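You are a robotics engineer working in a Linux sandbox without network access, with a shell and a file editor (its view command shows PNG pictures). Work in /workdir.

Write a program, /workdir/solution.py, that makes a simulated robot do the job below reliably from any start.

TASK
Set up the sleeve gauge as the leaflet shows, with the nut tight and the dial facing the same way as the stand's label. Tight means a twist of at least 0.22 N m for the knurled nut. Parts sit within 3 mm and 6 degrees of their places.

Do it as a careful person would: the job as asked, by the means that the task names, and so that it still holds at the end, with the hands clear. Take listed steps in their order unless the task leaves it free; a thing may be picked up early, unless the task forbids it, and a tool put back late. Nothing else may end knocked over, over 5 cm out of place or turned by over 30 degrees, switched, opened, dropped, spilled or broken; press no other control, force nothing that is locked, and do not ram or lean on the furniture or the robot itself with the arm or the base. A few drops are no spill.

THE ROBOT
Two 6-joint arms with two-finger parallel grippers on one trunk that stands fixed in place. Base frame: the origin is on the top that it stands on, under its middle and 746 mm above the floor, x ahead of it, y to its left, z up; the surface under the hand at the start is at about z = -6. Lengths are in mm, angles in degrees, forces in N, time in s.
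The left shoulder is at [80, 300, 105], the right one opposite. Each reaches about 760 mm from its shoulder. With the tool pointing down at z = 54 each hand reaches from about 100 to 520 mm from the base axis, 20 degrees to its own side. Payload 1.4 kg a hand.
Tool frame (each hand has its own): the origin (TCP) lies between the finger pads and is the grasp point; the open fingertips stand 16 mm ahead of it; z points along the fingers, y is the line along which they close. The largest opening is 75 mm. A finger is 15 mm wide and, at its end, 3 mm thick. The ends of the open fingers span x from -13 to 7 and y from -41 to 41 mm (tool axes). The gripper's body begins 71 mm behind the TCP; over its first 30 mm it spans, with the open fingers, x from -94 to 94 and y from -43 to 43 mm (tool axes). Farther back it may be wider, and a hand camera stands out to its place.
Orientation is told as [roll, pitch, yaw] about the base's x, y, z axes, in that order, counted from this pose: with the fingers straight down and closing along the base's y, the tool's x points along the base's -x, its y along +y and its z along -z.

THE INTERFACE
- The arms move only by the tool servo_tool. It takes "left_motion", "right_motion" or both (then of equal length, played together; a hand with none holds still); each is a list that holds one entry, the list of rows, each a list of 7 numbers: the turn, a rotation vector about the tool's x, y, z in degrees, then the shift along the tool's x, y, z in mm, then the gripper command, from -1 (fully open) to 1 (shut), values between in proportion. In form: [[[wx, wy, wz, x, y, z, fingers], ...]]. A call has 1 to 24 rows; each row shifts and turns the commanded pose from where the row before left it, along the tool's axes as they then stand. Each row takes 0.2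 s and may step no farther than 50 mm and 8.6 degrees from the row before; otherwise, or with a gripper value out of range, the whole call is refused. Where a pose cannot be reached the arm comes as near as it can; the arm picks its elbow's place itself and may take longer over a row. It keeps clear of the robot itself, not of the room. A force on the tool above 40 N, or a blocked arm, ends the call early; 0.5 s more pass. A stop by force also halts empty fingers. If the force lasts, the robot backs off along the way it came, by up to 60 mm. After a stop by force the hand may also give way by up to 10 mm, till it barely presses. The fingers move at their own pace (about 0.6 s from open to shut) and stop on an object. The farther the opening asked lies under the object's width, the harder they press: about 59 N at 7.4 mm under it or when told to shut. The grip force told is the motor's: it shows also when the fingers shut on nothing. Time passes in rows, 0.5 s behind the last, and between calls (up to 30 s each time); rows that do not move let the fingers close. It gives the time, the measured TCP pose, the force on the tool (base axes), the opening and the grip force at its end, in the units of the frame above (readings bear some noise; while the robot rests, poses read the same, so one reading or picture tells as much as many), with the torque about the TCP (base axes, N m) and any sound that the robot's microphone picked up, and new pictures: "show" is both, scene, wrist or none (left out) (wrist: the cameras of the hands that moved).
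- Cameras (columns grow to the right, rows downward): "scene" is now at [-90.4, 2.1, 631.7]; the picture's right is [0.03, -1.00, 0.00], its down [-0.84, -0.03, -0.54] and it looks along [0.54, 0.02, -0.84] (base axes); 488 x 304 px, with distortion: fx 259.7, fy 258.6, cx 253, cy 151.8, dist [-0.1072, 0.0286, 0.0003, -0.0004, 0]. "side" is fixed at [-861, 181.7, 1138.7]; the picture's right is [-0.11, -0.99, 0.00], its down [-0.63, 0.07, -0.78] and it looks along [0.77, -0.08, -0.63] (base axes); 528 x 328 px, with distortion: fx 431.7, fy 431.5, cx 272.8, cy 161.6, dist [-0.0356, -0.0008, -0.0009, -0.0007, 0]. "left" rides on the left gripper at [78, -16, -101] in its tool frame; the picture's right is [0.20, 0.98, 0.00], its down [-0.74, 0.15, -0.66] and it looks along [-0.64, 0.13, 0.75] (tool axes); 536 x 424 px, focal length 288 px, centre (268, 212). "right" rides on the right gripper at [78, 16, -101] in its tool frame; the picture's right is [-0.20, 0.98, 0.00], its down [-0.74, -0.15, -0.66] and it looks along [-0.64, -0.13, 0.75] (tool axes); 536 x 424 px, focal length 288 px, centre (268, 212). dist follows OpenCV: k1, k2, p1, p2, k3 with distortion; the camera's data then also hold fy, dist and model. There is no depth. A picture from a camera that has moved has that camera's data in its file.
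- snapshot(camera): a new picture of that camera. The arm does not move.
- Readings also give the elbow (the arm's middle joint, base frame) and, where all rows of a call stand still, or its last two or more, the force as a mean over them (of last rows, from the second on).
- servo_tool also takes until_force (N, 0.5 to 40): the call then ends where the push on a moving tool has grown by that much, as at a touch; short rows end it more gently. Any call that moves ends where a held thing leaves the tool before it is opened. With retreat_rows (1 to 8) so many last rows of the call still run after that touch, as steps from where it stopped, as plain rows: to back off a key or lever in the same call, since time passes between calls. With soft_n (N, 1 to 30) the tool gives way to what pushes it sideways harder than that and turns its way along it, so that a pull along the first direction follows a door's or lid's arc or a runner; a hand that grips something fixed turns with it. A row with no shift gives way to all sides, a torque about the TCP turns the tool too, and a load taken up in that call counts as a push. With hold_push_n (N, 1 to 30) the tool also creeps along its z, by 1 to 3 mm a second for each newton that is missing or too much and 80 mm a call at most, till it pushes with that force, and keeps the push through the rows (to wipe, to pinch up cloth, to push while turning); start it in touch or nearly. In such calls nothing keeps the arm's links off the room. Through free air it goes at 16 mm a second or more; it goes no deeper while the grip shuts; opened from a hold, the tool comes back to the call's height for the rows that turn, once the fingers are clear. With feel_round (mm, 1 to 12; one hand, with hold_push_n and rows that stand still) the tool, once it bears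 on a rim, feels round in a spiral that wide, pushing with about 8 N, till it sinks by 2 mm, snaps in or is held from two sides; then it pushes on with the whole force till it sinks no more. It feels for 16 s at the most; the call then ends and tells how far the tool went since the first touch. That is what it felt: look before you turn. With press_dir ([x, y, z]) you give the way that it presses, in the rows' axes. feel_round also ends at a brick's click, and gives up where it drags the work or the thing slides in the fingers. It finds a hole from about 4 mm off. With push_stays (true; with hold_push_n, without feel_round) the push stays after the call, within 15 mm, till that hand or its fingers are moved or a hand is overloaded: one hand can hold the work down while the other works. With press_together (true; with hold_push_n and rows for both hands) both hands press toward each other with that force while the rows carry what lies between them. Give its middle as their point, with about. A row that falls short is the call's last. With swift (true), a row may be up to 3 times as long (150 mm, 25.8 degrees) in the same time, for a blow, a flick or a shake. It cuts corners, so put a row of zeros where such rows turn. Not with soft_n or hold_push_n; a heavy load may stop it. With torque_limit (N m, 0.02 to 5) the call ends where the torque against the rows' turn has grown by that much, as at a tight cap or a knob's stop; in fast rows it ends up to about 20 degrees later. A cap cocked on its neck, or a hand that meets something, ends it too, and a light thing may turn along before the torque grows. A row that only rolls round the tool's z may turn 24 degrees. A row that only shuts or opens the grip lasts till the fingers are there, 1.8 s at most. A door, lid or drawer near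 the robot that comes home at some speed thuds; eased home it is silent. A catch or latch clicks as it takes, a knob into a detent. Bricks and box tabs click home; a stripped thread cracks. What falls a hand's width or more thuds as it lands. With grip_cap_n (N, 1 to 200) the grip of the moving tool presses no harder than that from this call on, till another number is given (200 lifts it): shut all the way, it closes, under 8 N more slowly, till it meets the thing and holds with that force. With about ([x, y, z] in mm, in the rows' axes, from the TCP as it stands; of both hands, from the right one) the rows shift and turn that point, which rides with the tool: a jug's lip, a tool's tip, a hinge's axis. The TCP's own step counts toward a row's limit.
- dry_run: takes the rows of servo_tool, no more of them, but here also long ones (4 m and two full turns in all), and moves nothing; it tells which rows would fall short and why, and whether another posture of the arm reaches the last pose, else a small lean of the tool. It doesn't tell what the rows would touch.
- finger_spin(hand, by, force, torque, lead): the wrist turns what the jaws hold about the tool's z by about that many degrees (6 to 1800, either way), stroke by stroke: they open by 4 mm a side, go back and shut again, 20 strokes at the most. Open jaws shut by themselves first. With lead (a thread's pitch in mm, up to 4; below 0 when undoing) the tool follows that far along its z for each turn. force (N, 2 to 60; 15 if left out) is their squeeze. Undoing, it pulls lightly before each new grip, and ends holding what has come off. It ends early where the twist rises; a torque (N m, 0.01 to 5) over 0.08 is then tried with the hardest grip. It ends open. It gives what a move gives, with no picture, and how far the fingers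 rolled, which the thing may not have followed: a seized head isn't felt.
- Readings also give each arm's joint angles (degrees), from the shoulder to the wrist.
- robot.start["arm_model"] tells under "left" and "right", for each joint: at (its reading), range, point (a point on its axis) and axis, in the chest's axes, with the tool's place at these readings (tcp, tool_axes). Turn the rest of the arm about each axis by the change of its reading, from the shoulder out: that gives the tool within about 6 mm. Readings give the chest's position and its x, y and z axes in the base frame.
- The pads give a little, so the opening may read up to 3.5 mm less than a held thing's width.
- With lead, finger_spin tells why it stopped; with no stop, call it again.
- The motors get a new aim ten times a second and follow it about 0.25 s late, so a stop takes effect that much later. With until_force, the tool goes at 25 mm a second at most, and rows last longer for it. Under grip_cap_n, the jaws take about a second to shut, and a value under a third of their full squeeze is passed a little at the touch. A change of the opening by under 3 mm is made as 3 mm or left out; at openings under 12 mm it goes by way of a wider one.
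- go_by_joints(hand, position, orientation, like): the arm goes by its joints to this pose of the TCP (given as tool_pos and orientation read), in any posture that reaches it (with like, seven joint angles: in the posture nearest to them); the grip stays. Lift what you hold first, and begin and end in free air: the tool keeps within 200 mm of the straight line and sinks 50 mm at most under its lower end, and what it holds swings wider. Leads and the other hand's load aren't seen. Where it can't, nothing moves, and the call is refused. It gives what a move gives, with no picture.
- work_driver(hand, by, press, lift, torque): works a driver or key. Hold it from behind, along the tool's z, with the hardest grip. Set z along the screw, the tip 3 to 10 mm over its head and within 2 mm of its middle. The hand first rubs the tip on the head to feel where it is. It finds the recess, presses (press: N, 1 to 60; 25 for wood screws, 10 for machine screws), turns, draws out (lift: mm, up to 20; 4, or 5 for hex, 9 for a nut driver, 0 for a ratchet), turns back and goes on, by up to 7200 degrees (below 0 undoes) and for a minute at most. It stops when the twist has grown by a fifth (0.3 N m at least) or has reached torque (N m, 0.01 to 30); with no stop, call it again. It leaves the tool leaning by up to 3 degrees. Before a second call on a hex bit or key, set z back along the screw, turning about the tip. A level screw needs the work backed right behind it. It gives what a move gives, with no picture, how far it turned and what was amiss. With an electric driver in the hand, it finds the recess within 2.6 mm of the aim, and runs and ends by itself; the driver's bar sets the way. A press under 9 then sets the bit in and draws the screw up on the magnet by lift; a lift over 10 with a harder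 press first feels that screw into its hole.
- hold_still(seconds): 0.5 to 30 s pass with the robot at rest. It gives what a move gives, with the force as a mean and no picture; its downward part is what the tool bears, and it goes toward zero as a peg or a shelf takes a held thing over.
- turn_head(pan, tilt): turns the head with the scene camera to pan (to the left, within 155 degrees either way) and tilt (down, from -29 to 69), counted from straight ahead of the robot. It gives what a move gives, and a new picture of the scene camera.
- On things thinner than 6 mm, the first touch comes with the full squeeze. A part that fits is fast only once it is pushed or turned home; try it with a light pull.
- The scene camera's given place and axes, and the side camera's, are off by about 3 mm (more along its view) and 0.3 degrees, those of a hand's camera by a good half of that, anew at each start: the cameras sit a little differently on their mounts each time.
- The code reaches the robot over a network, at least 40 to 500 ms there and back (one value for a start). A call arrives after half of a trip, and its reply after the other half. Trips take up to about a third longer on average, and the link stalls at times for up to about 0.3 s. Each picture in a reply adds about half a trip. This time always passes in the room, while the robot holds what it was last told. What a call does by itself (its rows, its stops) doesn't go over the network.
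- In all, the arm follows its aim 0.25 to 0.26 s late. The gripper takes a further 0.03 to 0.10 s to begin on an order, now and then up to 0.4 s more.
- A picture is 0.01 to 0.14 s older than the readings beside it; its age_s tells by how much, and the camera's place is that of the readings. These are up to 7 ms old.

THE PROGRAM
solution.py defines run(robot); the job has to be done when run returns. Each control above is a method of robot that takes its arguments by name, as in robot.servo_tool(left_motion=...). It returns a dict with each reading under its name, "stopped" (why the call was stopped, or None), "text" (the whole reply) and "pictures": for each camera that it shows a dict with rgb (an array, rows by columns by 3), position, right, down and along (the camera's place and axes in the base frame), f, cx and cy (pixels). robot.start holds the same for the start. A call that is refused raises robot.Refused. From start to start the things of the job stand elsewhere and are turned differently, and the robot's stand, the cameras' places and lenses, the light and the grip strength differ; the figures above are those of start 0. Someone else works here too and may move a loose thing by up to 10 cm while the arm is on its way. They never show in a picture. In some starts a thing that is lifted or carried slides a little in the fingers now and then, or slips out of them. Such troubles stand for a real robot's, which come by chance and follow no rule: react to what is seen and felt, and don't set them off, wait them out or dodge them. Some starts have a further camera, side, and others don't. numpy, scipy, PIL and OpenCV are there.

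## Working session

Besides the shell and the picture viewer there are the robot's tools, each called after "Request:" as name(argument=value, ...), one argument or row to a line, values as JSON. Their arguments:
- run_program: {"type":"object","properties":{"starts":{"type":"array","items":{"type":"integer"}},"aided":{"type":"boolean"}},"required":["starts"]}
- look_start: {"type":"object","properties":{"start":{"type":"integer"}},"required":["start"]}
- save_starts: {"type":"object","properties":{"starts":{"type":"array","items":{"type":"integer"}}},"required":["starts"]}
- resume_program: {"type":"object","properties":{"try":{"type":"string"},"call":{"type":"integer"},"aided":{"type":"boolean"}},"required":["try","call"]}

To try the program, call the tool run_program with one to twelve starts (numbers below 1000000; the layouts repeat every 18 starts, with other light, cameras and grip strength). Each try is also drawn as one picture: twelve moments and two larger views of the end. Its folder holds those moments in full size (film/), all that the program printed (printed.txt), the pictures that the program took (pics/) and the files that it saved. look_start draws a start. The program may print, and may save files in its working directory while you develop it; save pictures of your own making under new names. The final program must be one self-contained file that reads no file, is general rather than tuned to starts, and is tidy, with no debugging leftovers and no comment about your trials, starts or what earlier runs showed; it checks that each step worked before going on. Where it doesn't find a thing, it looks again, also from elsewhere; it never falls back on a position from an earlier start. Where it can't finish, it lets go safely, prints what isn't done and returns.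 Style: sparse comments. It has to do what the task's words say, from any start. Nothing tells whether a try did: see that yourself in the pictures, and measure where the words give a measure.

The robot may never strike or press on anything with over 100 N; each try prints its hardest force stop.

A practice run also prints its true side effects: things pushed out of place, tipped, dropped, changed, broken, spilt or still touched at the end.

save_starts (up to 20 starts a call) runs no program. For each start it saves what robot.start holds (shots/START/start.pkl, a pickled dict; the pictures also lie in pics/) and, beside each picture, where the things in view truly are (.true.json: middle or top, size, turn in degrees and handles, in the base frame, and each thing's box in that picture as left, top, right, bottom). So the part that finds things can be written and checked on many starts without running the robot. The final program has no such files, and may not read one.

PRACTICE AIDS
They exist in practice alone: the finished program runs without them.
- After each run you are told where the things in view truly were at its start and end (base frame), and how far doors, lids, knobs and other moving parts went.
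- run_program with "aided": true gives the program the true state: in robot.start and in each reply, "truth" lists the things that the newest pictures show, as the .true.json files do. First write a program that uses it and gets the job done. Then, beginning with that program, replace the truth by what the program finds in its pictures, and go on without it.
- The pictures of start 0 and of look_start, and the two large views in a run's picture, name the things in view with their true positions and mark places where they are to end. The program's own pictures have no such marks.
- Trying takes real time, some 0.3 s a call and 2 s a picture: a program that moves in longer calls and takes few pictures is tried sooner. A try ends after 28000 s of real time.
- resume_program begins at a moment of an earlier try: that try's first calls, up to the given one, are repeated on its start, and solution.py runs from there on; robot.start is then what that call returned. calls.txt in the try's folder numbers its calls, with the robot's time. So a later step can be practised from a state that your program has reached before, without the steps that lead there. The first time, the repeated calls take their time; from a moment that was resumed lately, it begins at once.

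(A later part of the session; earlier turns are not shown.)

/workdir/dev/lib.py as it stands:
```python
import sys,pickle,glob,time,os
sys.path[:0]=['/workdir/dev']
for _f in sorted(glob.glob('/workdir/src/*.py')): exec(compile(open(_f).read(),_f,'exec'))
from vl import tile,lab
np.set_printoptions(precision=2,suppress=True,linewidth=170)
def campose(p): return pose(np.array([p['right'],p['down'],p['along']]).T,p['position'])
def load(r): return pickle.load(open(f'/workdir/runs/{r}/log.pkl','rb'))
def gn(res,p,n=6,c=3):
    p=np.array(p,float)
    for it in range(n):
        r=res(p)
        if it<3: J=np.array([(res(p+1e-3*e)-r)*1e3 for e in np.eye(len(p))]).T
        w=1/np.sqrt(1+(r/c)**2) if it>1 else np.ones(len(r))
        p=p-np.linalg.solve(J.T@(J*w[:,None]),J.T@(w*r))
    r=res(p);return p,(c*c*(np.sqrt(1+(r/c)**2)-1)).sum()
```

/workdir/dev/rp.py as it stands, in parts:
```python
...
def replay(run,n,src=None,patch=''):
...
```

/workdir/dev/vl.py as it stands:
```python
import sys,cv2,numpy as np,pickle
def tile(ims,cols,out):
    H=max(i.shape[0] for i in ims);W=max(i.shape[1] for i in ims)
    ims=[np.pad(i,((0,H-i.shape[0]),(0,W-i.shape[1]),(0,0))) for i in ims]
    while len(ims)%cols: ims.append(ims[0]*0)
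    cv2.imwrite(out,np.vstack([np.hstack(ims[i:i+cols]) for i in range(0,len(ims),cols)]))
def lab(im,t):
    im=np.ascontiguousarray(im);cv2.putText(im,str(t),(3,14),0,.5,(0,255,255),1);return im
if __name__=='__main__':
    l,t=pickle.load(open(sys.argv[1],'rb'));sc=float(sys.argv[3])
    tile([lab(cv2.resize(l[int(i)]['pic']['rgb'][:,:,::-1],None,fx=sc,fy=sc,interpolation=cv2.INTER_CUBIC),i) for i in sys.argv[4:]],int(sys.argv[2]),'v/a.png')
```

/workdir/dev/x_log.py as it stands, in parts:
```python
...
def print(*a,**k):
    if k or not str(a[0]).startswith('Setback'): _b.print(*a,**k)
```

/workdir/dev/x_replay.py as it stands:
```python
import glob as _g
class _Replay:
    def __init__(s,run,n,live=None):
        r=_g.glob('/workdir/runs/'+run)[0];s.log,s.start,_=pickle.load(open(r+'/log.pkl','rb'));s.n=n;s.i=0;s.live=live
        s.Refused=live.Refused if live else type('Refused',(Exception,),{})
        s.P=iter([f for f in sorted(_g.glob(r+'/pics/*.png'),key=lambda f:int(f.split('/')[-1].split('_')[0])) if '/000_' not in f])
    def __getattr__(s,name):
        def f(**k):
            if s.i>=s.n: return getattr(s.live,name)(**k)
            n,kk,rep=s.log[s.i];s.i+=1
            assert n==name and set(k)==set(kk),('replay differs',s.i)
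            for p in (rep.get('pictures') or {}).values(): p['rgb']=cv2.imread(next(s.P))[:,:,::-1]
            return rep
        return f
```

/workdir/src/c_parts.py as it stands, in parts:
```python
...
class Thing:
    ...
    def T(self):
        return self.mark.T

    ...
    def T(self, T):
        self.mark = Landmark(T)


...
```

View /workdir/runs/036_start101/film.png

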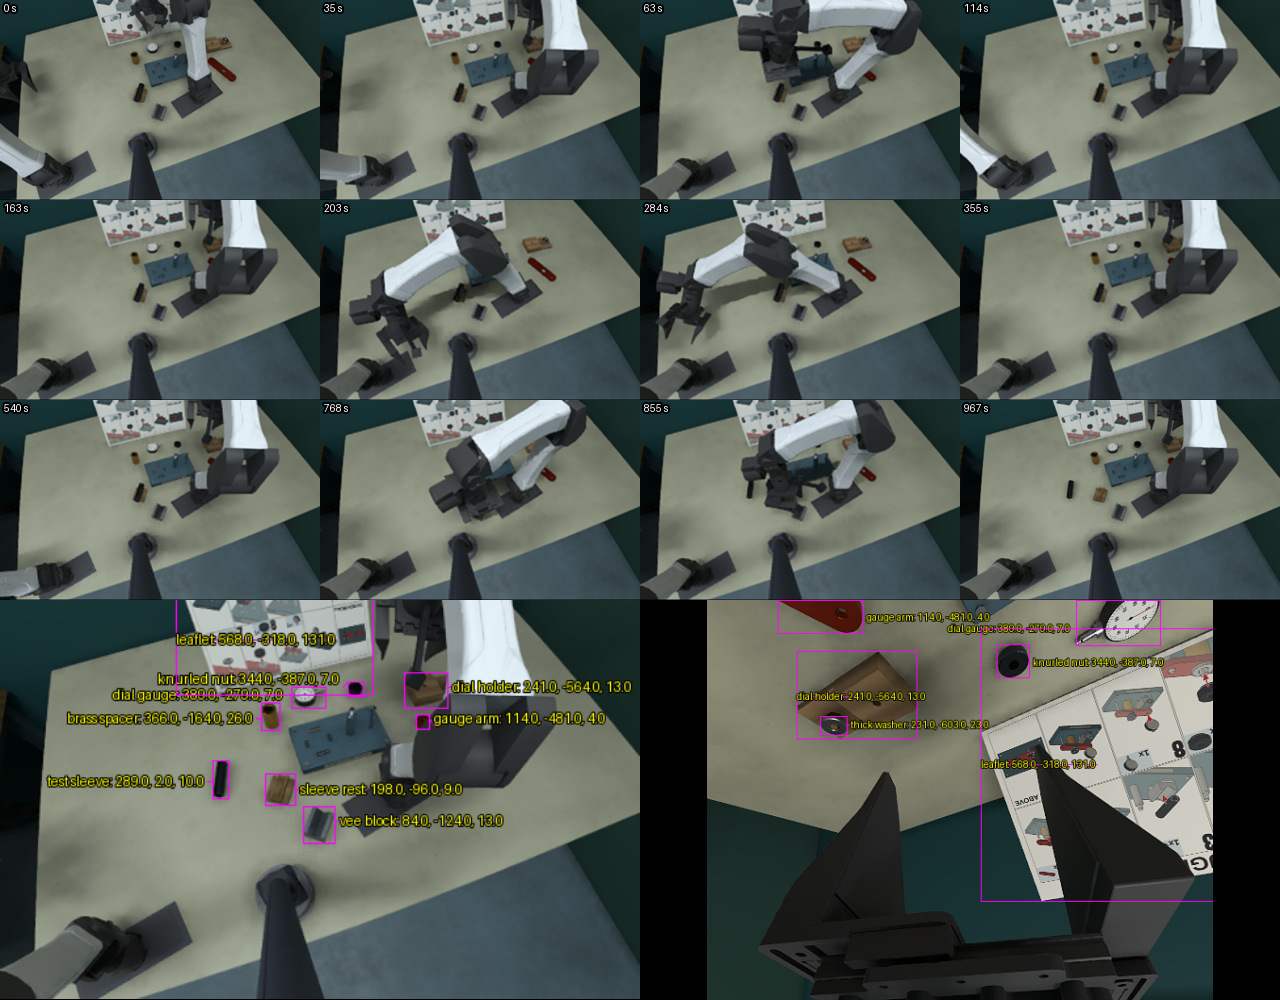

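```bash
cd /workdir && cat dev/rp.py dev/mc.py dev/ss.py; ls dev/state | head -80; grep -n "vee" runs/036_start101/notes.txt | head -80
```

```text
"offline replay helper: job=replay(run,ncalls) runs the run's own solution.py"
import sys,glob,os
def replay(run,n,src=None,patch=''):
    r=glob.glob('/workdir/runs/'+run)[0];G={};os.makedirs('/tmp/rp%d'%os.getpid(),exist_ok=True);os.chdir('/tmp/rp%d'%os.getpid())
    code=open(src or r+'/solution.py').read().split('import glob as _g')[0]
    exec(compile(code+open('/workdir/dev/x_replay.py').read()+patch,'sol','exec'),G)
    class Done(BaseException): pass
    class Live:
        Refused=type('Refused',(Exception,),{})
        def __getattr__(s,k): raise Done
    init=G['Scene'].__init__
    def I(s,robot): G['job']=s;init(s,robot)
    G['Scene'].__init__=I
    R=G['_Replay'](run,n,Live());R.n=min(n,len(R.log));G['R']=R
    try: G['run'](R)
    except Done: pass
    G['notes']=open('notes.txt').read();os.chdir('/workdir');return G
"mc.py N part-index..: planner on random dropped poses"
exec(open('dev/lib.py').read())
NOTES=[]
def note(*a): NOTES.append(' '.join(map(str,a)))
fine=note
def scene(f):
    st,E,TT,bare=pickle.load(open(f,'rb'))
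    job=Job(type('R',(),dict(start=st)))
    for a,e in zip(job.arms,E): a.error=e;a.q=a.aim=a.berth
    for t,T in zip(job.things,TT): t.T=T
    job.bare=bare;job.fixed=Room(STAND.moved(job.stand.T).solids+(LEAFLET + box(0, 336, 1600, 400, 0, 600)).moved(job.leaflet.T).solids,within=job.body)
    return job
def dropped(job,p,rng,T0,scatter):
    rests=[r for r in p.rests if apply(r,p.shape.corners)[:,2].min()<.1]
    while 1:
        k=rng.integers(len(rests));t=rng.uniform()**2
        at=(T0[:3,3]*(1-t)+t*p.home[:3,3]+rng.normal(size=3)*scatter)*[1,1,0];T=flat(at,rng.uniform(0,360))@rests[k]
        loc=apply(inv(job.stand.T),at);on=abs(loc[0])<100 and abs(loc[1])<55
        if on: T=up(22)@T
        pts=apply(T,np.r_[p.shape.edges[:,:3],p.inside*.5])
        hit=lambda d:any(s.holds(apply(inv(A),pts+d)).any() for s,A in job.others(p)+[(job.feet,np.eye(4))])
        if hit(0): continue
        if not os.environ.get('ROLL'): return T,k,on
        if abs(T[2,2])>.5 or on: continue
        d=np.cross(T[:3,2],Z)
        for a in range(0,120,2):
            if hit(d*(a+2.5)): return pose(p=d*a)@T,k,on
if __name__=='__main__':
  N=int(sys.argv[1]);import gc
  for i in map(int,sys.argv[2:]):
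    res={};t0=time.time()
    for n,f in enumerate(sorted(glob.glob('dev/state/*.pkl'))):
        gc.collect();job=scene(f);p=job.parts[i];rng=np.random.default_rng(n)
        for b in job.parts[:i]: b.T=b.home;job.fitted.append(b)
        T0=p.T
        for _ in range(N):
            p.T,k,on=dropped(job,p,rng,T0,70 if i in(1,2,5) else 35)
            goal=Site(p.base,p.seat,p.entry,p.drop) if i!=5 else Site(job.stand,up(p.entry)@p.seat,2)
            ok=job.plan(p,[goal]);c=float(NOTES[-1].split('cost ')[1].split()[0]) if ok else np.inf
            res.setdefault((int(k),bool(on)),[]).append(c)
            if not ok:
                near=min((norm(apply(t.T,t.shape.edges[::4,:3])[:,None,:2]-apply(p.T,p.shape.corners[::2])[:,:2],axis=2).min().round(),t.name) for t in job.things if t is not p and t.T is not None)
                if os.environ.get('V'): print('  no',f[10:-4],k,on,p.T[:3,3].round(),round(heading(p.T[:3,2])),'reach',min(norm((p.T-a.base)[:2,3]) for a in job.arms).round(),near[0],near[1])
    print(p.name,{k:f'{np.isinf(v).sum()}/{len(v)} med {np.median(v):.0f}' for k,v in sorted(res.items())},f'{time.time()-t0:.0f}s',flush=True)
"ss.py RUN..: saves the scene as known after the survey -> dev/state/RUN.pkl"
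import sys,re,pickle;sys.path.insert(0,'dev')
from rp import *
for r in sys.argv[1:]:
    n=int(re.search(r'\[(\d+)/\d+\] == vee',open(f'runs/{r}/notes.txt').read())[1])
    G=replay(r,n);j=G['job'];st=dict(j.robot.start)
    pickle.dump((st,[a.error for a in j.arms],[t.T for t in j.things],j.bare),open(f'dev/state/{r}.pkl','wb'))
028_start36.pkl
028_start37.pkl
028_start38.pkl
028_start39.pkl
028_start40.pkl
028_start41.pkl
029_start42.pkl
029_start43.pkl
029_start44.pkl
029_start45.pkl
029_start46.pkl
029_start50.pkl
29:[52/14]     vee block [147. 358.  15.] -1 match joint 0.45 n 1 = 0.46
30:[52/14]     vee block [147. 358.  15.] 179 match joint 0.45 n 1 = 0.47
31:[52/14]     vee block [155. 364.  28.] -89 match joint 0.41 n 1 = 0.35
32:[52/14]     vee block [  83. -123.   15.] 38 match joint 0.35 n 2 = 0.32
33:[52/14]     vee block [157. 364.  28.] 90 match joint 0.36 n 1 = 0.27
57:[148/40] == vee block
58:[161/42]     vee block [131. 354.  15.] 90 match joint 0.12 n 2 = 0.02
59:[161/42]     vee block [125. 375.  15.] 0 match joint 0.13 n 2 = 0.02
60:[161/42]     vee block [131. 354.  15.] -89 match joint 0.06 n 2 = 0.01
61:[161/42]     vee block [133. 335.  28.] -180 match joint 0.11 n 2 = 0.02
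62:[161/42]     vee block [135. 340.  22.] 53 match joint 0.10 n 2 = 0.02
63:[167/44]     vee block [ -9. 460.  28.] -106 match joint 0.39 n 2 = 0.31
64:[167/44]     vee block [524. 431.  28.] 163 match joint 0.38 n 2 = 0.28
65:[167/44]     vee block [ -8. 460.  28.] 75 match joint 0.18 n 2 = 0.10
66:[167/44]     vee block [126. 538.  22.] -176 match joint 0.28 n 2 = 0.20
67:[167/44]     vee block [ 15. 456.  15.] 160 match joint 0.21 n 2 = 0.14
68:[178/46]     vee block [  2. 455.  15.] 2 match joint 0.22 n 2 = 0.21
69:[178/46]     vee block [  2. 457.  15.] -178 match joint 0.14 n 2 = 0.16
70:[178/46]     vee block [  2. 457.  15.] 2 match joint 0.15 n 2 = 0.13
71:[178/46]     vee block [-28. 435.  22.] -12 match joint 0.15 n 2 = 0.08
72:[178/46]     vee block [ -5. 477.  22.] 79 match joint 0.16 n 2 = 0.16
73:[226/60]     vee block [153. 357.  22.] 151 match joint 0.53 n 1 = 0.51
74:[226/60]     vee block [151. 357.  15.] -0 match joint 0.68 n 1 = 0.59
75:[226/60]     vee block [153. 357.  22.] 154 match joint 0.36 n 1 = 0.35
76:[226/60]     vee block [151. 357.  15.] -1 match joint 0.47 n 1 = 0.45
77:[226/60]     vee block [157. 363.  15.] 90 match joint 0.41 n 1 = 0.37
78:[236/62]     vee block [142. 339.  22.] 108 match joint 0.21 n 2 = 0.04
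79:[236/62]     vee block [143. 367.  28.] 92 match joint 0.17 n 2 = 0.03
80:[236/62]     vee block [142. 339.  22.] 106 match joint 0.22 n 2 = 0.04
81:[236/62]     vee block [146. 376.  15.] 2 match joint 0.19 n 2 = 0.04
82:[236/62]     vee block [146. 377.  15.] -178 match joint 0.13 n 2 = 0.03
83:[242/64]     vee block [ 17. 153.  22.] -4 match joint 0.32 n 2 = 0.26
84:[242/64]     vee block [ 18. 144.  22.] -163 match joint 0.35 n 2 = 0.30
85:[242/64]     vee block [ 23. 149.  15.] 92 match joint 0.27 n 2 = 0.28
86:[242/64]     vee block [ 11. 164.  15.] 2 match joint 0.30 n 2 = 0.24
87:[242/64]     vee block [ 25. 149.  15.] -89 match joint 0.17 n 2 = 0.13
88:[249/65]     askew vee block [ 12.6 152.9  52.3] [ 0.4 -0.2 -0.9] 0.4229764838544017 0.45213108356757176
89:[249/65] SETBACK the vee block cannot be taken where it lies
90:[259/67]     vee block [ 39. 158.  15.] 92 match joint 0.09 n 2 = 0.02
91:[259/67]     vee block [ 34. 152.  15.] 2 match joint 0.08 n 2 = 0.02
92:[259/67]     vee block [ -8. 176.  28.] 77 match joint 0.11 n 2 = 0.02
93:[259/67]     vee block [ 39. 159.  22.] -101 match joint 0.10 n 2 = 0.03
94:[259/67]     vee block [ 40. 160.  22.] -43 match joint 0.04 n 2 = 0.02
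95:[262/68]     askew vee block [ 39.6 166.   20.5] [-0.  -0.9 -0.3] 0.17153360365050738 0.05119510346609951
96:[268/70]     vee block [277. 466.  15.] 73 match joint 0.46 n 1 = 0.44
97:[268/70]     vee block [187. 484.  15.] 77 match joint 0.34 n 2 = 0.48
98:[268/70]     vee block [101. 497.  22.] 172 match joint 0.61 n 1 = 0.55
99:[268/70]     vee block [107. 495.  28.] 171 match joint 0.58 n 1 = 0.54
100:[268/70]     vee block [185. 476.  22.] -61 match joint 0.30 n 2 = 0.27
101:[278/72]     vee block [ 90. 514.  22.] 134 match joint 0.10 n 2 = 0.02
102:[278/72]     vee block [102. 503.  15.] 170 match joint 0.11 n 2 = 0.02
103:[278/72]     vee block [108. 476.  15.] 8 match joint 0.11 n 2 = 0.02
104:[278/72]     vee block [ 93. 513.  22.] -5 match joint 0.09 n 2 = 0.02
105:[278/72]     vee block [ 92. 510.  28.] -11 match joint 0.09 n 2 = 0.02
106:[326/86]     vee block [151. 358.  15.] -0 match joint 0.72 n 1 = 0.61
107:[326/86]     vee block [153. 358.  22.] 142 match joint 0.57 n 1 = 0.49
108:[326/86]     vee block [151. 358.  15.] -0 match joint 0.48 n 1 = 0.47
109:[326/86]     vee block [153. 358.  22.] 157 match joint 0.42 n 1 = 0.33
110:[326/86]     vee block [151. 358.  15.] 180 match joint 0.71 n 1 = 0.61
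111:[336/88]     vee block [142. 371.  28.] 92 match joint 0.17 n 2 = 0.04
112:[336/88]     vee block [141. 351.  22.] -2 match joint 0.21 n 2 = 0.04
113:[336/88]     vee block [141. 358.  22.] 174 match joint 0.21 n 2 = 0.04
114:[336/88]     vee block [147. 333.  15.] 2 match joint 0.21 n 2 = 0.04
115:[336/88]     vee block [150. 332.  28.] -178 match joint 0.13 n 2 = 0.02
116:[346/90]     vee block [ 50. 171.  22.] 81 match joint 0.13 n 2 = 0.05
117:[346/90]     vee block [ 50. 171.  22.] 83 match joint 0.12 n 2 = 0.06
118:[346/90]     vee block [ 51. 178.  15.] 83 match joint 0.05 n 2 = 0.06
119:[346/90]     vee block [ 48. 171.  28.] 179 match joint 0.12 n 2 = 0.05
120:[346/90]     vee block [ 41. 164.  28.] 90 match joint 0.11 n 2 = 0.04
121:[349/91]     askew vee block [ 61.4 161.5  13.5] [-0.  -0.7 -0.7] 0.16335367911076723 0.05188697071972655
122:[356/93]     vee block [124. 351.  22.] 42 match joint 0.16 n 2 = 0.03
123:[356/93]     vee block [127. 343.  28.] 90 match joint 0.16 n 2 = 0.03
124:[356/93]     vee block [124. 353.  22.] -167 match joint 0.17 n 2 = 0.03
125:[356/93]     vee block [133. 365.  15.] 90 match joint 0.15 n 2 = 0.02
126:[356/93]     vee block [127. 368.  15.] 0 match joint 0.17 n 2 = 0.03
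127:[359/94]     askew vee block [ 30.  168.9  15.1] [ 0.4 -0.1 -0.9] 0.2788469637238308 0.08427454813419476
128:[365/96]     vee block [  82. -124.   15.] 38 match joint 0.33 n 2 = 0.58
129:[365/96]     vee block [  82. -124.   15.] 38 match joint 0.35 n 2 = 0.46
130:[365/96]     vee block [  77. -128.   22.] -146 match joint 0.25 n 2 = 0.32
131:[365/96]     vee block [  77. -128.   22.] -149 match joint 0.23 n 2 = 0.26
```

```bash
cd /workdir && sed -n 128,175p runs/036_start101/notes.txt | cut -c1-170; cat > /tmp/s101.py <<'E'
import sys,pickle;sys.path.insert(0,'dev')
from rp import *
G=replay('036_start101',412);j=G['job'];st=dict(j.robot.start)
pickle.dump((st,[a.error for a in j.arms],[t.T for t in j.things],j.bare),open('dev/state/036_start101.pkl','wb'))
print([a.barred for a in j.arms]); print([(t.name,None if t.T is None else t.T[:3,3].round()) for t in j.things])
E
OMP_NUM_THREADS=1 timeout 540 python /tmp/s101.py
```

```text
[365/96]     vee block [  82. -124.   15.] 38 match joint 0.33 n 2 = 0.58
[365/96]     vee block [  82. -124.   15.] 38 match joint 0.35 n 2 = 0.46
[365/96]     vee block [  77. -128.   22.] -146 match joint 0.25 n 2 = 0.32
[365/96]     vee block [  77. -128.   22.] -149 match joint 0.23 n 2 = 0.26
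[365/96]     vee block [  95. -122.   15.] 128 match joint 0.25 n 2 = 0.19
[369/97]     askew vee block [  81.4 -125.2   19.7] [-0. -0.  1.] 0.5058456016259809 0.6176392124998366
[376/99]     sleeve [197. -96.  29.] 45 match joint 0.46 n 2 = 0.58
[376/99]     sleeve [197. -96.  29.] 45 match joint 0.45 n 2 = 0.49
[376/99]     sleeve [197. -96.  29.] -135 match joint 0.43 n 2 = 0.56
[376/99]     sleeve [197. -97.  12.] 45 match joint 0.31 n 2 = 0.42
[376/99]     sleeve [195. -87.  12.] 57 match joint 0.16 n 2 = 0.13
[376/99]   plan sleeve right grasp 11 site 3 cost 4.3 pick 0.2 put 0.1
[385/100]     sight sleeve 0.54 n158 [ 0.3  0.4  0.2 -0.6  0.5 -1.6] 
[387/101]     sight sleeve 0.51 n179 [ 0.4  0.5  0.2 -0.6  1.  -1.1] 
[390/101]   grasp miss [-0.6 -0.   0.  -0.1  0.2  0.9] tilt 0.0
[391/101]   width 23.3
[396/102]     hold sleeve 0.66 n133 [-0.  -0.1  0.1  0.8 -0.  -0.4]
[396/102]     off [-0.4  0.7 -0.3 -5.2 -2.6 23.3]
[398/102] ~       level 4.0 [-0.3  0.2  3.9] [-0.3 -0.3 -0.4] [-0.1 -0.4 -0.8]
[399/102] ~       level 1.5 [-0.6  0.1  2. ] [-0.6 -0.   0.4] [-0.7 -1.2 -2.1]
[400/102] ~       level -0.0 [-0.3 -0.8  0.4] [-0.8 -0.1  0.1] [ 0.4 -1.6 -0.2]
[400/102]   lowered sleeve 0.4 [-0.3 -0.8  0.4] tilt 1.0
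[404/102] SETBACK the vee block cannot be taken where it lies
[413/104]     vee block [  80. -124.   15.] 38 match joint 0.60 n 2 = 0.66
[413/104]     vee block [  80. -124.   15.] 38 match joint 0.59 n 2 = 0.56
[413/104]     vee block [  80. -124.   15.] 38 match joint 0.52 n 2 = 0.48
[413/104]     vee block [  80. -124.   22.] -143 match joint 0.24 n 2 = 0.30
[413/104]     vee block [  80. -124.   15.] -142 match joint 0.60 n 2 = 0.66
[413/104] SETBACK the vee block cannot be taken where it lies
[421/106]     vee block [  81. -124.   15.] -142 match joint 0.57 n 2 = 0.63
[421/106]     vee block [  81. -124.   15.] 38 match joint 0.57 n 2 = 0.53
[421/106]     vee block [  81. -124.   15.] 38 match joint 0.48 n 2 = 0.46
[421/106]     vee block [  81. -124.   22.] -145 match joint 0.26 n 2 = 0.30
[421/106]     vee block [  81. -124.   15.] 38 match joint 0.57 n 2 = 0.63
[421/106] SETBACK the vee block cannot be taken where it lies
[429/108]     vee block [  81. -124.   15.] 38 match joint 0.62 n 2 = 0.66
[429/108]     vee block [  81. -124.   15.] 38 match joint 0.62 n 2 = 0.56
[429/108]     vee block [  81. -124.   15.] 38 match joint 0.53 n 2 = 0.48
[429/108]     vee block [  81. -124.   22.] -138 match joint 0.36 n 2 = 0.34
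[429/108]     vee block [  81. -124.   22.] -166 match joint 0.39 n 2 = 0.36
[429/108] SETBACK the vee block cannot be taken where it lies
[437/110]     vee block [  81. -124.   15.] 38 match joint 0.56 n 2 = 0.64
[437/110]     vee block [  81. -124.   15.] 38 match joint 0.56 n 2 = 0.55
[437/110]     vee block [  81. -124.   15.] 38 match joint 0.49 n 2 = 0.48
[437/110]     vee block [  81. -124.   22.] -171 match joint 0.27 n 2 = 0.31
[437/110]     vee block [  81. -124.   22.] -136 match joint 0.28 n 2 = 0.31
[437/110] SETBACK the vee block cannot be taken where it lies
[445/112]     vee block [  81. -124.   15.] 38 match joint 0.64 n 2 = 0.66
[array([], shape=(0, 6), dtype=float64), array([], shape=(0, 6), dtype=float64)]
[('stand', array([750., 438.,  22.])), ('leaflet', array([ 575., -318.,    0.])), ('dial holder', None), ('sleeve rest', array([196., -96.,   0.])), ('vee block', array([  81., -124.,   15.])), ('sleeve', array([285.,   0.,  12.])), ('spacer', array([ 364., -164.,   27.])), ('gauge arm', array([ 123., -482.,    6.])), ('washer', None), ('nut', array([ 342., -389.,    9.])), ('dial', array([ 389., -270.,    9.]))]
```

```bash
cd /workdir && sed -n 1,57p runs/036_start101/notes.txt | cut -c1-170; echo; sed -n 1,16p runs/036_start119/notes.txt | cut -c1-170; for r in runs/02[4-9]_* runs/03*; do echo -n "$(basename $r): "; grep -E "^\[[0-9]+/[0-9]+\]     stand " $r/notes.txt | awk '{printf "%s%s/%s ", substr($3,1,1), $(NF-1), $NF}'; echo -n " | "; grep "sight stand" $r/notes.txt | head -6 | awk '{printf "%s ", $4}'; echo; done
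```

```text
[52/14]     stand left [ 279. -340.   30.] 159 match 0.13 0.28 216
[52/14]     stand left [667. 403.  29.] 165 match 0.22 0.35 299
[52/14]     stand left [737. 437. -27.] -104 match 0.17 0.36 251
[52/14]     stand left [707. 510.  27.] -93 match 0.13 0.16 202
[52/14]     stand right [793. 442.  21.] -97 match 0.13 0.22 155
[52/14]     leaflet 10.7702299810946 0.17738392494882874 [ -0.    0.    2.5  -5.3 -25.7   0. ]
[52/14]     gauge arm [ 126. -494.    6.] 16 match joint 0.19 n 3 = 0.40
[52/14]     gauge arm [ 124. -503.    6.] 26 match joint 0.24 n 3 = 0.41
[52/14]     dial holder [ 241. -559.    0.] -106 match joint 0.24 n 2 = 0.25
[52/14]     dial holder [ 250. -527.    0.] 75 match joint 0.12 n 2 = 0.10
[52/14]     dial holder [127. 656.   0.] 169 match joint 0.30 n 1 = 0.25
[52/14]     dial holder [168. 684.   0.] 79 match joint 0.26 n 1 = 0.21
[52/14]     dial holder [428. 585.  -0.] 79 match joint 0.09 n 2 = 0.06
[52/14]     spacer [ 369. -165.   27.] 4 match joint 0.52 n 4 = 0.74
[52/14]     spacer [533. 615.  16.] 78 match joint 0.22 n 1 = 0.14
[52/14]     spacer [636. 615.  16.] 91 match joint 0.23 n 1 = 0.11
[52/14]     spacer [627. 616.  16.] 76 match joint 0.16 n 1 = 0.09
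[52/14]     spacer [509. 613.  16.] 89 match joint 0.31 n 1 = 0.16
[52/14]     sleeve [199. -95.  29.] 46 match joint 0.51 n 4 = 0.53
[52/14]     sleeve [202. -98.  12.] 46 match joint 0.31 n 4 = 0.36
[52/14]     sleeve [207. -96.  12.] 33 match joint 0.17 n 4 = 0.18
[52/14]     sleeve [199. -95.  29.] 46 match joint 0.51 n 4 = 0.53
[52/14]     sleeve [ 50. 167.  29.] 91 match joint 0.15 n 1 = 0.13
[52/14]     dial [ 393. -271.    9.] -9 match joint 0.52 n 4 = 0.57
[52/14]     dial [ 393. -271.    9.] 171 match joint 0.52 n 4 = 0.47
[52/14]     dial [ 393. -271.    9.] 176 match joint 0.45 n 4 = 0.49
[52/14]     dial [ 393. -271.    9.] -3 match joint 0.44 n 4 = 0.41
[52/14]     dial [ 67. 156.   9.] -131 match joint 0.17 n 1 = 0.12
[52/14]     vee block [147. 358.  15.] -1 match joint 0.45 n 1 = 0.46
[52/14]     vee block [147. 358.  15.] 179 match joint 0.45 n 1 = 0.47
[52/14]     vee block [155. 364.  28.] -89 match joint 0.41 n 1 = 0.35
[52/14]     vee block [  83. -123.   15.] 38 match joint 0.35 n 2 = 0.32
[52/14]     vee block [157. 364.  28.] 90 match joint 0.36 n 1 = 0.27
[52/14]     nut [ 344. -389.    9.] -1 match joint 0.59 n 4 = 0.63
[52/14]     nut [ 344. -390.    9.] 3 match joint 0.43 n 4 = 0.40
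[52/14]     nut [ 62. 188.   9.] 0 match joint 0.14 n 1 = 0.08
[52/14]     nut [113. 282.   9.] -0 match joint 0.13 n 2 = 0.08
[52/14]     nut [123. 280.   9.] 0 match joint 0.07 n 2 = 0.04
[66/17]     sight stand 0.05 n824 [ 0.  -1.9  3.2  8.3 -0.6 -7.7] 
[66/17]     sight stand 0.06 n794 [  3.2  -1.3   2.6   9.6  -0.1 -16.2] 
[66/17]     sight stand 0.05 n738 [-1.4 -0.9 -2.3 -0.9  1.  -1.4] 
[115/31]     washer [159. 600.  25.] 0 match joint 0.17 n 1 = 0.06
[115/31]     washer [ 307. -195.   25.] -15 match joint 0.19 n 4 = 0.09
[115/31]     washer [ 310. -194.    3.] -7 match joint 0.20 n 4 = 0.10
[115/31]     washer [142. 593.   3.] -0 match joint 0.17 n 1 = 0.08
[115/31]     washer [ 25. 116.  25.] -0 match joint 0.15 n 1 = 0.11
[122/33]     washer [ 38. 174.   3.] -0 match joint 0.06 n 2 = 0.01
[122/33]     washer [ 36. 165.  25.] 0 match joint 0.05 n 2 = 0.01
[125/34]     askew washer [ 43.1 182.2  32. ] [-0.   1.   0.2] 0.27867378098180917 0.34871497581173483
[132/36]     washer [ 303. -195.   25.] -5 match joint 0.15 n 2 = 0.10
[132/36]     washer [ 299. -197.    3.] 0 match joint 0.13 n 2 = 0.09
[135/37]     askew washer [ 301.1 -185.1    2.9] [-0.2 -1.   0.2] 0.28539670639007125 0.26686415057287516
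[145/39]     washer [161. 590.  25.] -4 match joint 0.07 n 2 = 0.05
[145/39]     washer [165. 596.   3.] -0 match joint 0.06 n 2 = 0.04
[148/40]     askew washer [173.6 580.9   3.2] [-0.4  0.9  0.2] 0.18493767714219617 0.17139912597467985
[148/40] SETBACK the washer is not in sight
[148/40] == vee block

[52/14]     stand left [ 281. -342.   28.] -21 match 0.14 0.26 239
[52/14]     stand left [681. 400.  24.] 164 match 0.19 0.30 314
[52/14]     stand left [732. 436. -20.] -104 match 0.17 0.35 243
[52/14]     stand left [632. 468.  37.] -11 match 0.22 0.32 228
[52/14]     stand left [272. 551.  33.] -105 match 0.16 0.20 488
[52/14]     stand left [210. 517.  35.] 165 match 0.19 0.28 507
[52/14]     stand right [ 239. -278.   23.] -101 match 0.32 0.66 594
[52/14]     stand right [ 238. -278.   23.] -102 match 0.53 0.55 483
[52/14]     stand right [ 243. -270.   20.] -103 match 0.48 0.58 576
[52/14]     stand right [ 240. -274.   22.] -103 match 0.53 0.60 434
[52/14]     stand right [ 236. -274.   19.] -104 match 0.31 0.63 177
[52/14]     leaflet 11.187164559960365 0.43889313404927194 [  0.    0.    1.8 -22.7 -31.2   0. ]
[52/14]     gauge arm [ 132. -480.    6.] 10 match joint 0.42 n 3 = 0.58
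[52/14]     gauge arm [ 126. -481.    6.] 10 match joint 0.63 n 3 = 0.64
[52/14]     dial holder [ 244. -558.    0.] -105 match joint 0.29 n 2 = 0.39
[52/14]     dial holder [620. 584.  -0.] -26 match joint 0.16 n 1 = 0.10
024_start12: l0.58/586 l0.62/420 l0.67/305 r0.59/523 r0.67/387  | 0.58 0.66 0.63 0.65 0.55 0.63 
024_start16: l0.57/580 l0.61/406 r0.64/614 r0.65/395  | 0.64 0.67 0.60 0.59 0.55 0.62 
024_start17: l0.57/632 l0.58/343 r0.57/592 r0.62/395  | 0.58 0.61 0.54 0.63 0.53 0.57 
024_start5: l0.57/632 l0.61/405 r0.52/557 r0.55/359  | 0.52 0.59 0.56 0.61 0.61 0.62 
024_start8: l0.58/473 l0.55/603 r0.60/485 r0.67/441  | 0.62 0.69 0.60 0.66 0.61 0.60 
024_start9: l0.62/636 l0.61/341 r0.63/593 r0.60/422  | 0.61 0.66 0.57 0.66 0.56 0.61 
025_start18: l0.57/596 l0.57/473 r0.60/487 r0.62/423  | 0.60 0.65 0.59 0.64 0.61 0.61 
025_start19: l0.55/646 l0.50/459 r0.63/507 r0.65/381  | 0.60 0.65 0.64 0.59 0.50 0.57 
025_start20: l0.43/432 l0.47/649 r0.62/473 r0.66/486  | 0.64 0.64 0.59 0.56 0.51 0.51 
025_start21: l0.58/425 l0.53/575 r0.56/605 r0.58/402  | 0.63 0.62 0.54 0.59 0.51 0.61 
025_start22: l0.50/513 l0.54/437 r0.59/531 r0.59/540  | 0.60 0.53 0.58 0.59 0.45 0.53 
025_start24: l0.60/618 l0.61/426 r0.56/561 r0.60/463  | 0.61 0.63 0.54 0.69 0.63 0.60 
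026_start25: l0.56/603 l0.61/350 r0.60/603 r0.66/531 r0.61/379  | 0.66 0.59 0.66 0.65 0.58 0.56 
026_start28: l0.58/392 l0.57/578 r0.64/587 r0.67/427  | 0.61 0.61 0.63 0.62 0.52 0.57 
026_start29: l0.62/581 l0.64/392 l0.63/527 l0.59/588 r0.66/438 r0.61/505  | 0.70 0.70 0.68 0.62 0.63 0.56 
026_start31: l0.60/445 l0.59/572 r0.58/521 r0.58/573  | 0.62 0.63 0.55 0.68 0.56 0.65 
026_start32: l0.67/417 l0.70/326 r0.61/403 r0.60/382 r0.56/462 r0.61/353  | 0.63 0.49 0.60 0.66 0.60 0.61 
026_start33: l0.61/446 l0.54/512 l0.57/424 l0.62/378 r0.58/531 r0.50/353 r0.60/331  | 0.55 0.65 0.64 0.62 0.48 0.58 
027_start25: l0.55/600 l0.63/356 r0.60/595 r0.67/534 r0.61/371  | 0.65 0.71 0.62 0.66 0.58 0.56 
027_start29: l0.62/592 l0.63/394 l0.64/524 l0.60/586 r0.66/441 r0.61/502  | 0.70 0.70 0.60 0.65 0.63 0.61 
027_start47: l0.64/586 l0.65/525 l0.66/384 l0.61/592 r0.63/439 r0.57/507  | 0.68 0.67 0.57 0.65 0.67 0.62 
027_start48: l0.60/585 l0.64/415 l0.68/289 r0.64/548 r0.67/400  | 0.62 0.68 0.67 0.68 0.58 0.63 
027_start49: l0.59/440 l0.59/585 r0.60/525 r0.63/577  | 0.62 0.66 0.59 0.62 0.55 0.59 
027_start52: l0.56/573 l0.58/410 r0.65/616 r0.66/394  | 0.67 0.65 0.61 0.58 0.54 0.60 
028_start36: l0.56/624 l0.60/466 r0.60/474 r0.65/417  | 0.60 0.60 0.55 0.65 0.54 0.60 
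028_start37: l0.58/647 l0.53/506 l0.65/346 r0.56/504 r0.57/378  | 0.55 0.63 0.51 0.65 0.54 0.61 
028_start38: l0.60/643 l0.58/442 r0.59/454 r0.63/487  | 0.61 0.62 0.58 0.68 0.56 0.61 
028_start39: l0.54/575 l0.63/433 r0.59/414 r0.56/597  | 0.61 0.60 0.53 0.58 0.57 0.62 
028_start40: l0.57/530 l0.59/406 r0.63/543 r0.59/523  | 0.63 0.56 0.60 0.66 0.54 0.58 
028_start41: l0.55/625 l0.59/398 r0.60/543 r0.67/364 r0.70/214  | 0.63 0.68 0.68 0.64 0.61 0.62 
029_start42: l0.59/430 l0.56/615 r0.71/438 r0.63/538  | 0.64 0.69 0.58 0.66 0.55 0.61 
029_start43: l0.49/537 l0.51/454 l0.54/422 r0.46/546 r0.52/361  | 0.55 0.60 0.59 0.54 0.46 0.53 
029_start44: l0.54/592 l0.54/486 r0.54/481 r0.60/448  | 0.58 0.64 0.54 0.64 0.52 0.60 
029_start45: l0.66/642 l0.66/352 l0.61/319 r0.59/590 r0.60/400  | 0.59 0.60 0.55 0.70 0.59 0.66 
029_start46: l0.54/581 l0.59/383 r0.57/593 r0.61/427  | 0.61 0.55 0.54 0.66 0.52 0.58 
029_start50: l0.64/411 l0.65/331 l0.68/334 r0.62/384 r0.58/459 r0.61/382 r0.52/350 r0.63/360  | 0.63 0.55 0.61 0.60 0.60 0.58 
030_start43: l0.48/580 l0.51/463 r0.47/557 r0.52/360  | 0.60 0.59 0.53 0.54 0.46 0.55 
030_start45: l0.65/635 l0.67/345 r0.60/612 r0.62/400  | 0.60 0.62 0.52 0.69 0.60 0.63 
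030_start46: l0.55/589 l0.58/391 r0.57/582 r0.60/428  | 0.62 0.65 0.50 0.66 0.52 0.59 
030_start51: l0.66/422 l0.59/504 l0.68/427 l0.66/395 r0.64/521 r0.57/350 r0.65/309  | 0.58 0.67 0.67 0.70 0.56 0.65 
030_start53: l0.59/633 l0.65/349 r0.61/593 r0.65/390  | 0.64 0.66 0.58 0.69 0.56 0.62 
030_start54: l0.60/620 l0.59/464 r0.56/471 r0.61/425  | 0.59 0.62 0.57 0.64 0.55 0.61 
036_start101: l0.28/216 l0.35/299 l0.36/251 l0.16/202 r0.22/155  | 0.05 0.06 0.05 
036_start115: l0.57/543 l0.61/466 l0.59/431 r0.55/583 r0.62/376  | 0.58 0.66 0.54 0.59 0.54 0.59 
036_start119: l0.26/239 l0.30/314 l0.35/243 l0.32/228 l0.20/488 l0.28/507 r0.66/594 r0.55/483 r0.58/576 r0.60/434 r0.63/177  | 0.65 0.64 0.55 0.24 0.12 0.12 
036_start50013: l0.61/406 l0.60/617 r0.64/564 r0.69/458  | 0.64 0.64 0.63 0.66 0.63 0.64 
```

```bash
cd /workdir && cat dev/pv.py | head -40; python dev/pv.py 036_start101 5 0.5 raw 0 1 2 3 4 5 6 7 8 9 10 11 12 13 14
```

```text
"pv.py run cols scale [crop x0,y0,x1,y1] n...  -> v/a.png with fit overlays"
import sys,glob,cv2,pickle,numpy as np
sys.path[:0]=['/workdir/dev']
from vl import tile,lab
r=glob.glob(f'/workdir/runs/{sys.argv[1]}')[0];cols=int(sys.argv[2]);sc=float(sys.argv[3])
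F=pickle.load(open(r+'/log.pkl','rb'))[2];P=[f for f in sorted(glob.glob(r+'/pics/*.png'),key=lambda f:int(f.split('/')[-1].split('_')[0])) if '/000_' not in f]
ims=[];c=(0,0,536,424);ov=True
for a in sys.argv[4:]:
    if a=='raw': ov=not ov;continue
    if ',' in a: c=tuple(map(int,a.split(',')));continue
    im=cv2.resize(cv2.imread(P[int(a)-1])[c[1]:c[3],c[0]:c[2]],None,fx=sc,fy=sc,interpolation=cv2.INTER_CUBIC if sc>1 else cv2.INTER_AREA)
    for k,(s,uv) in enumerate(F.get(int(a),{}).values() if ov else []):
        for u in ((uv-c[:2]+.5)*sc-.5).round().astype(int):
            if 0<=u[0]<im.shape[1] and 0<=u[1]<im.shape[0]: im[u[1],u[0]]=[(0,255,0),(255,0,255),(0,255,255),(255,255,0)][k%4]
    ims.append(lab(im,a))
tile(ims,cols,'/workdir/v/a.png')
```

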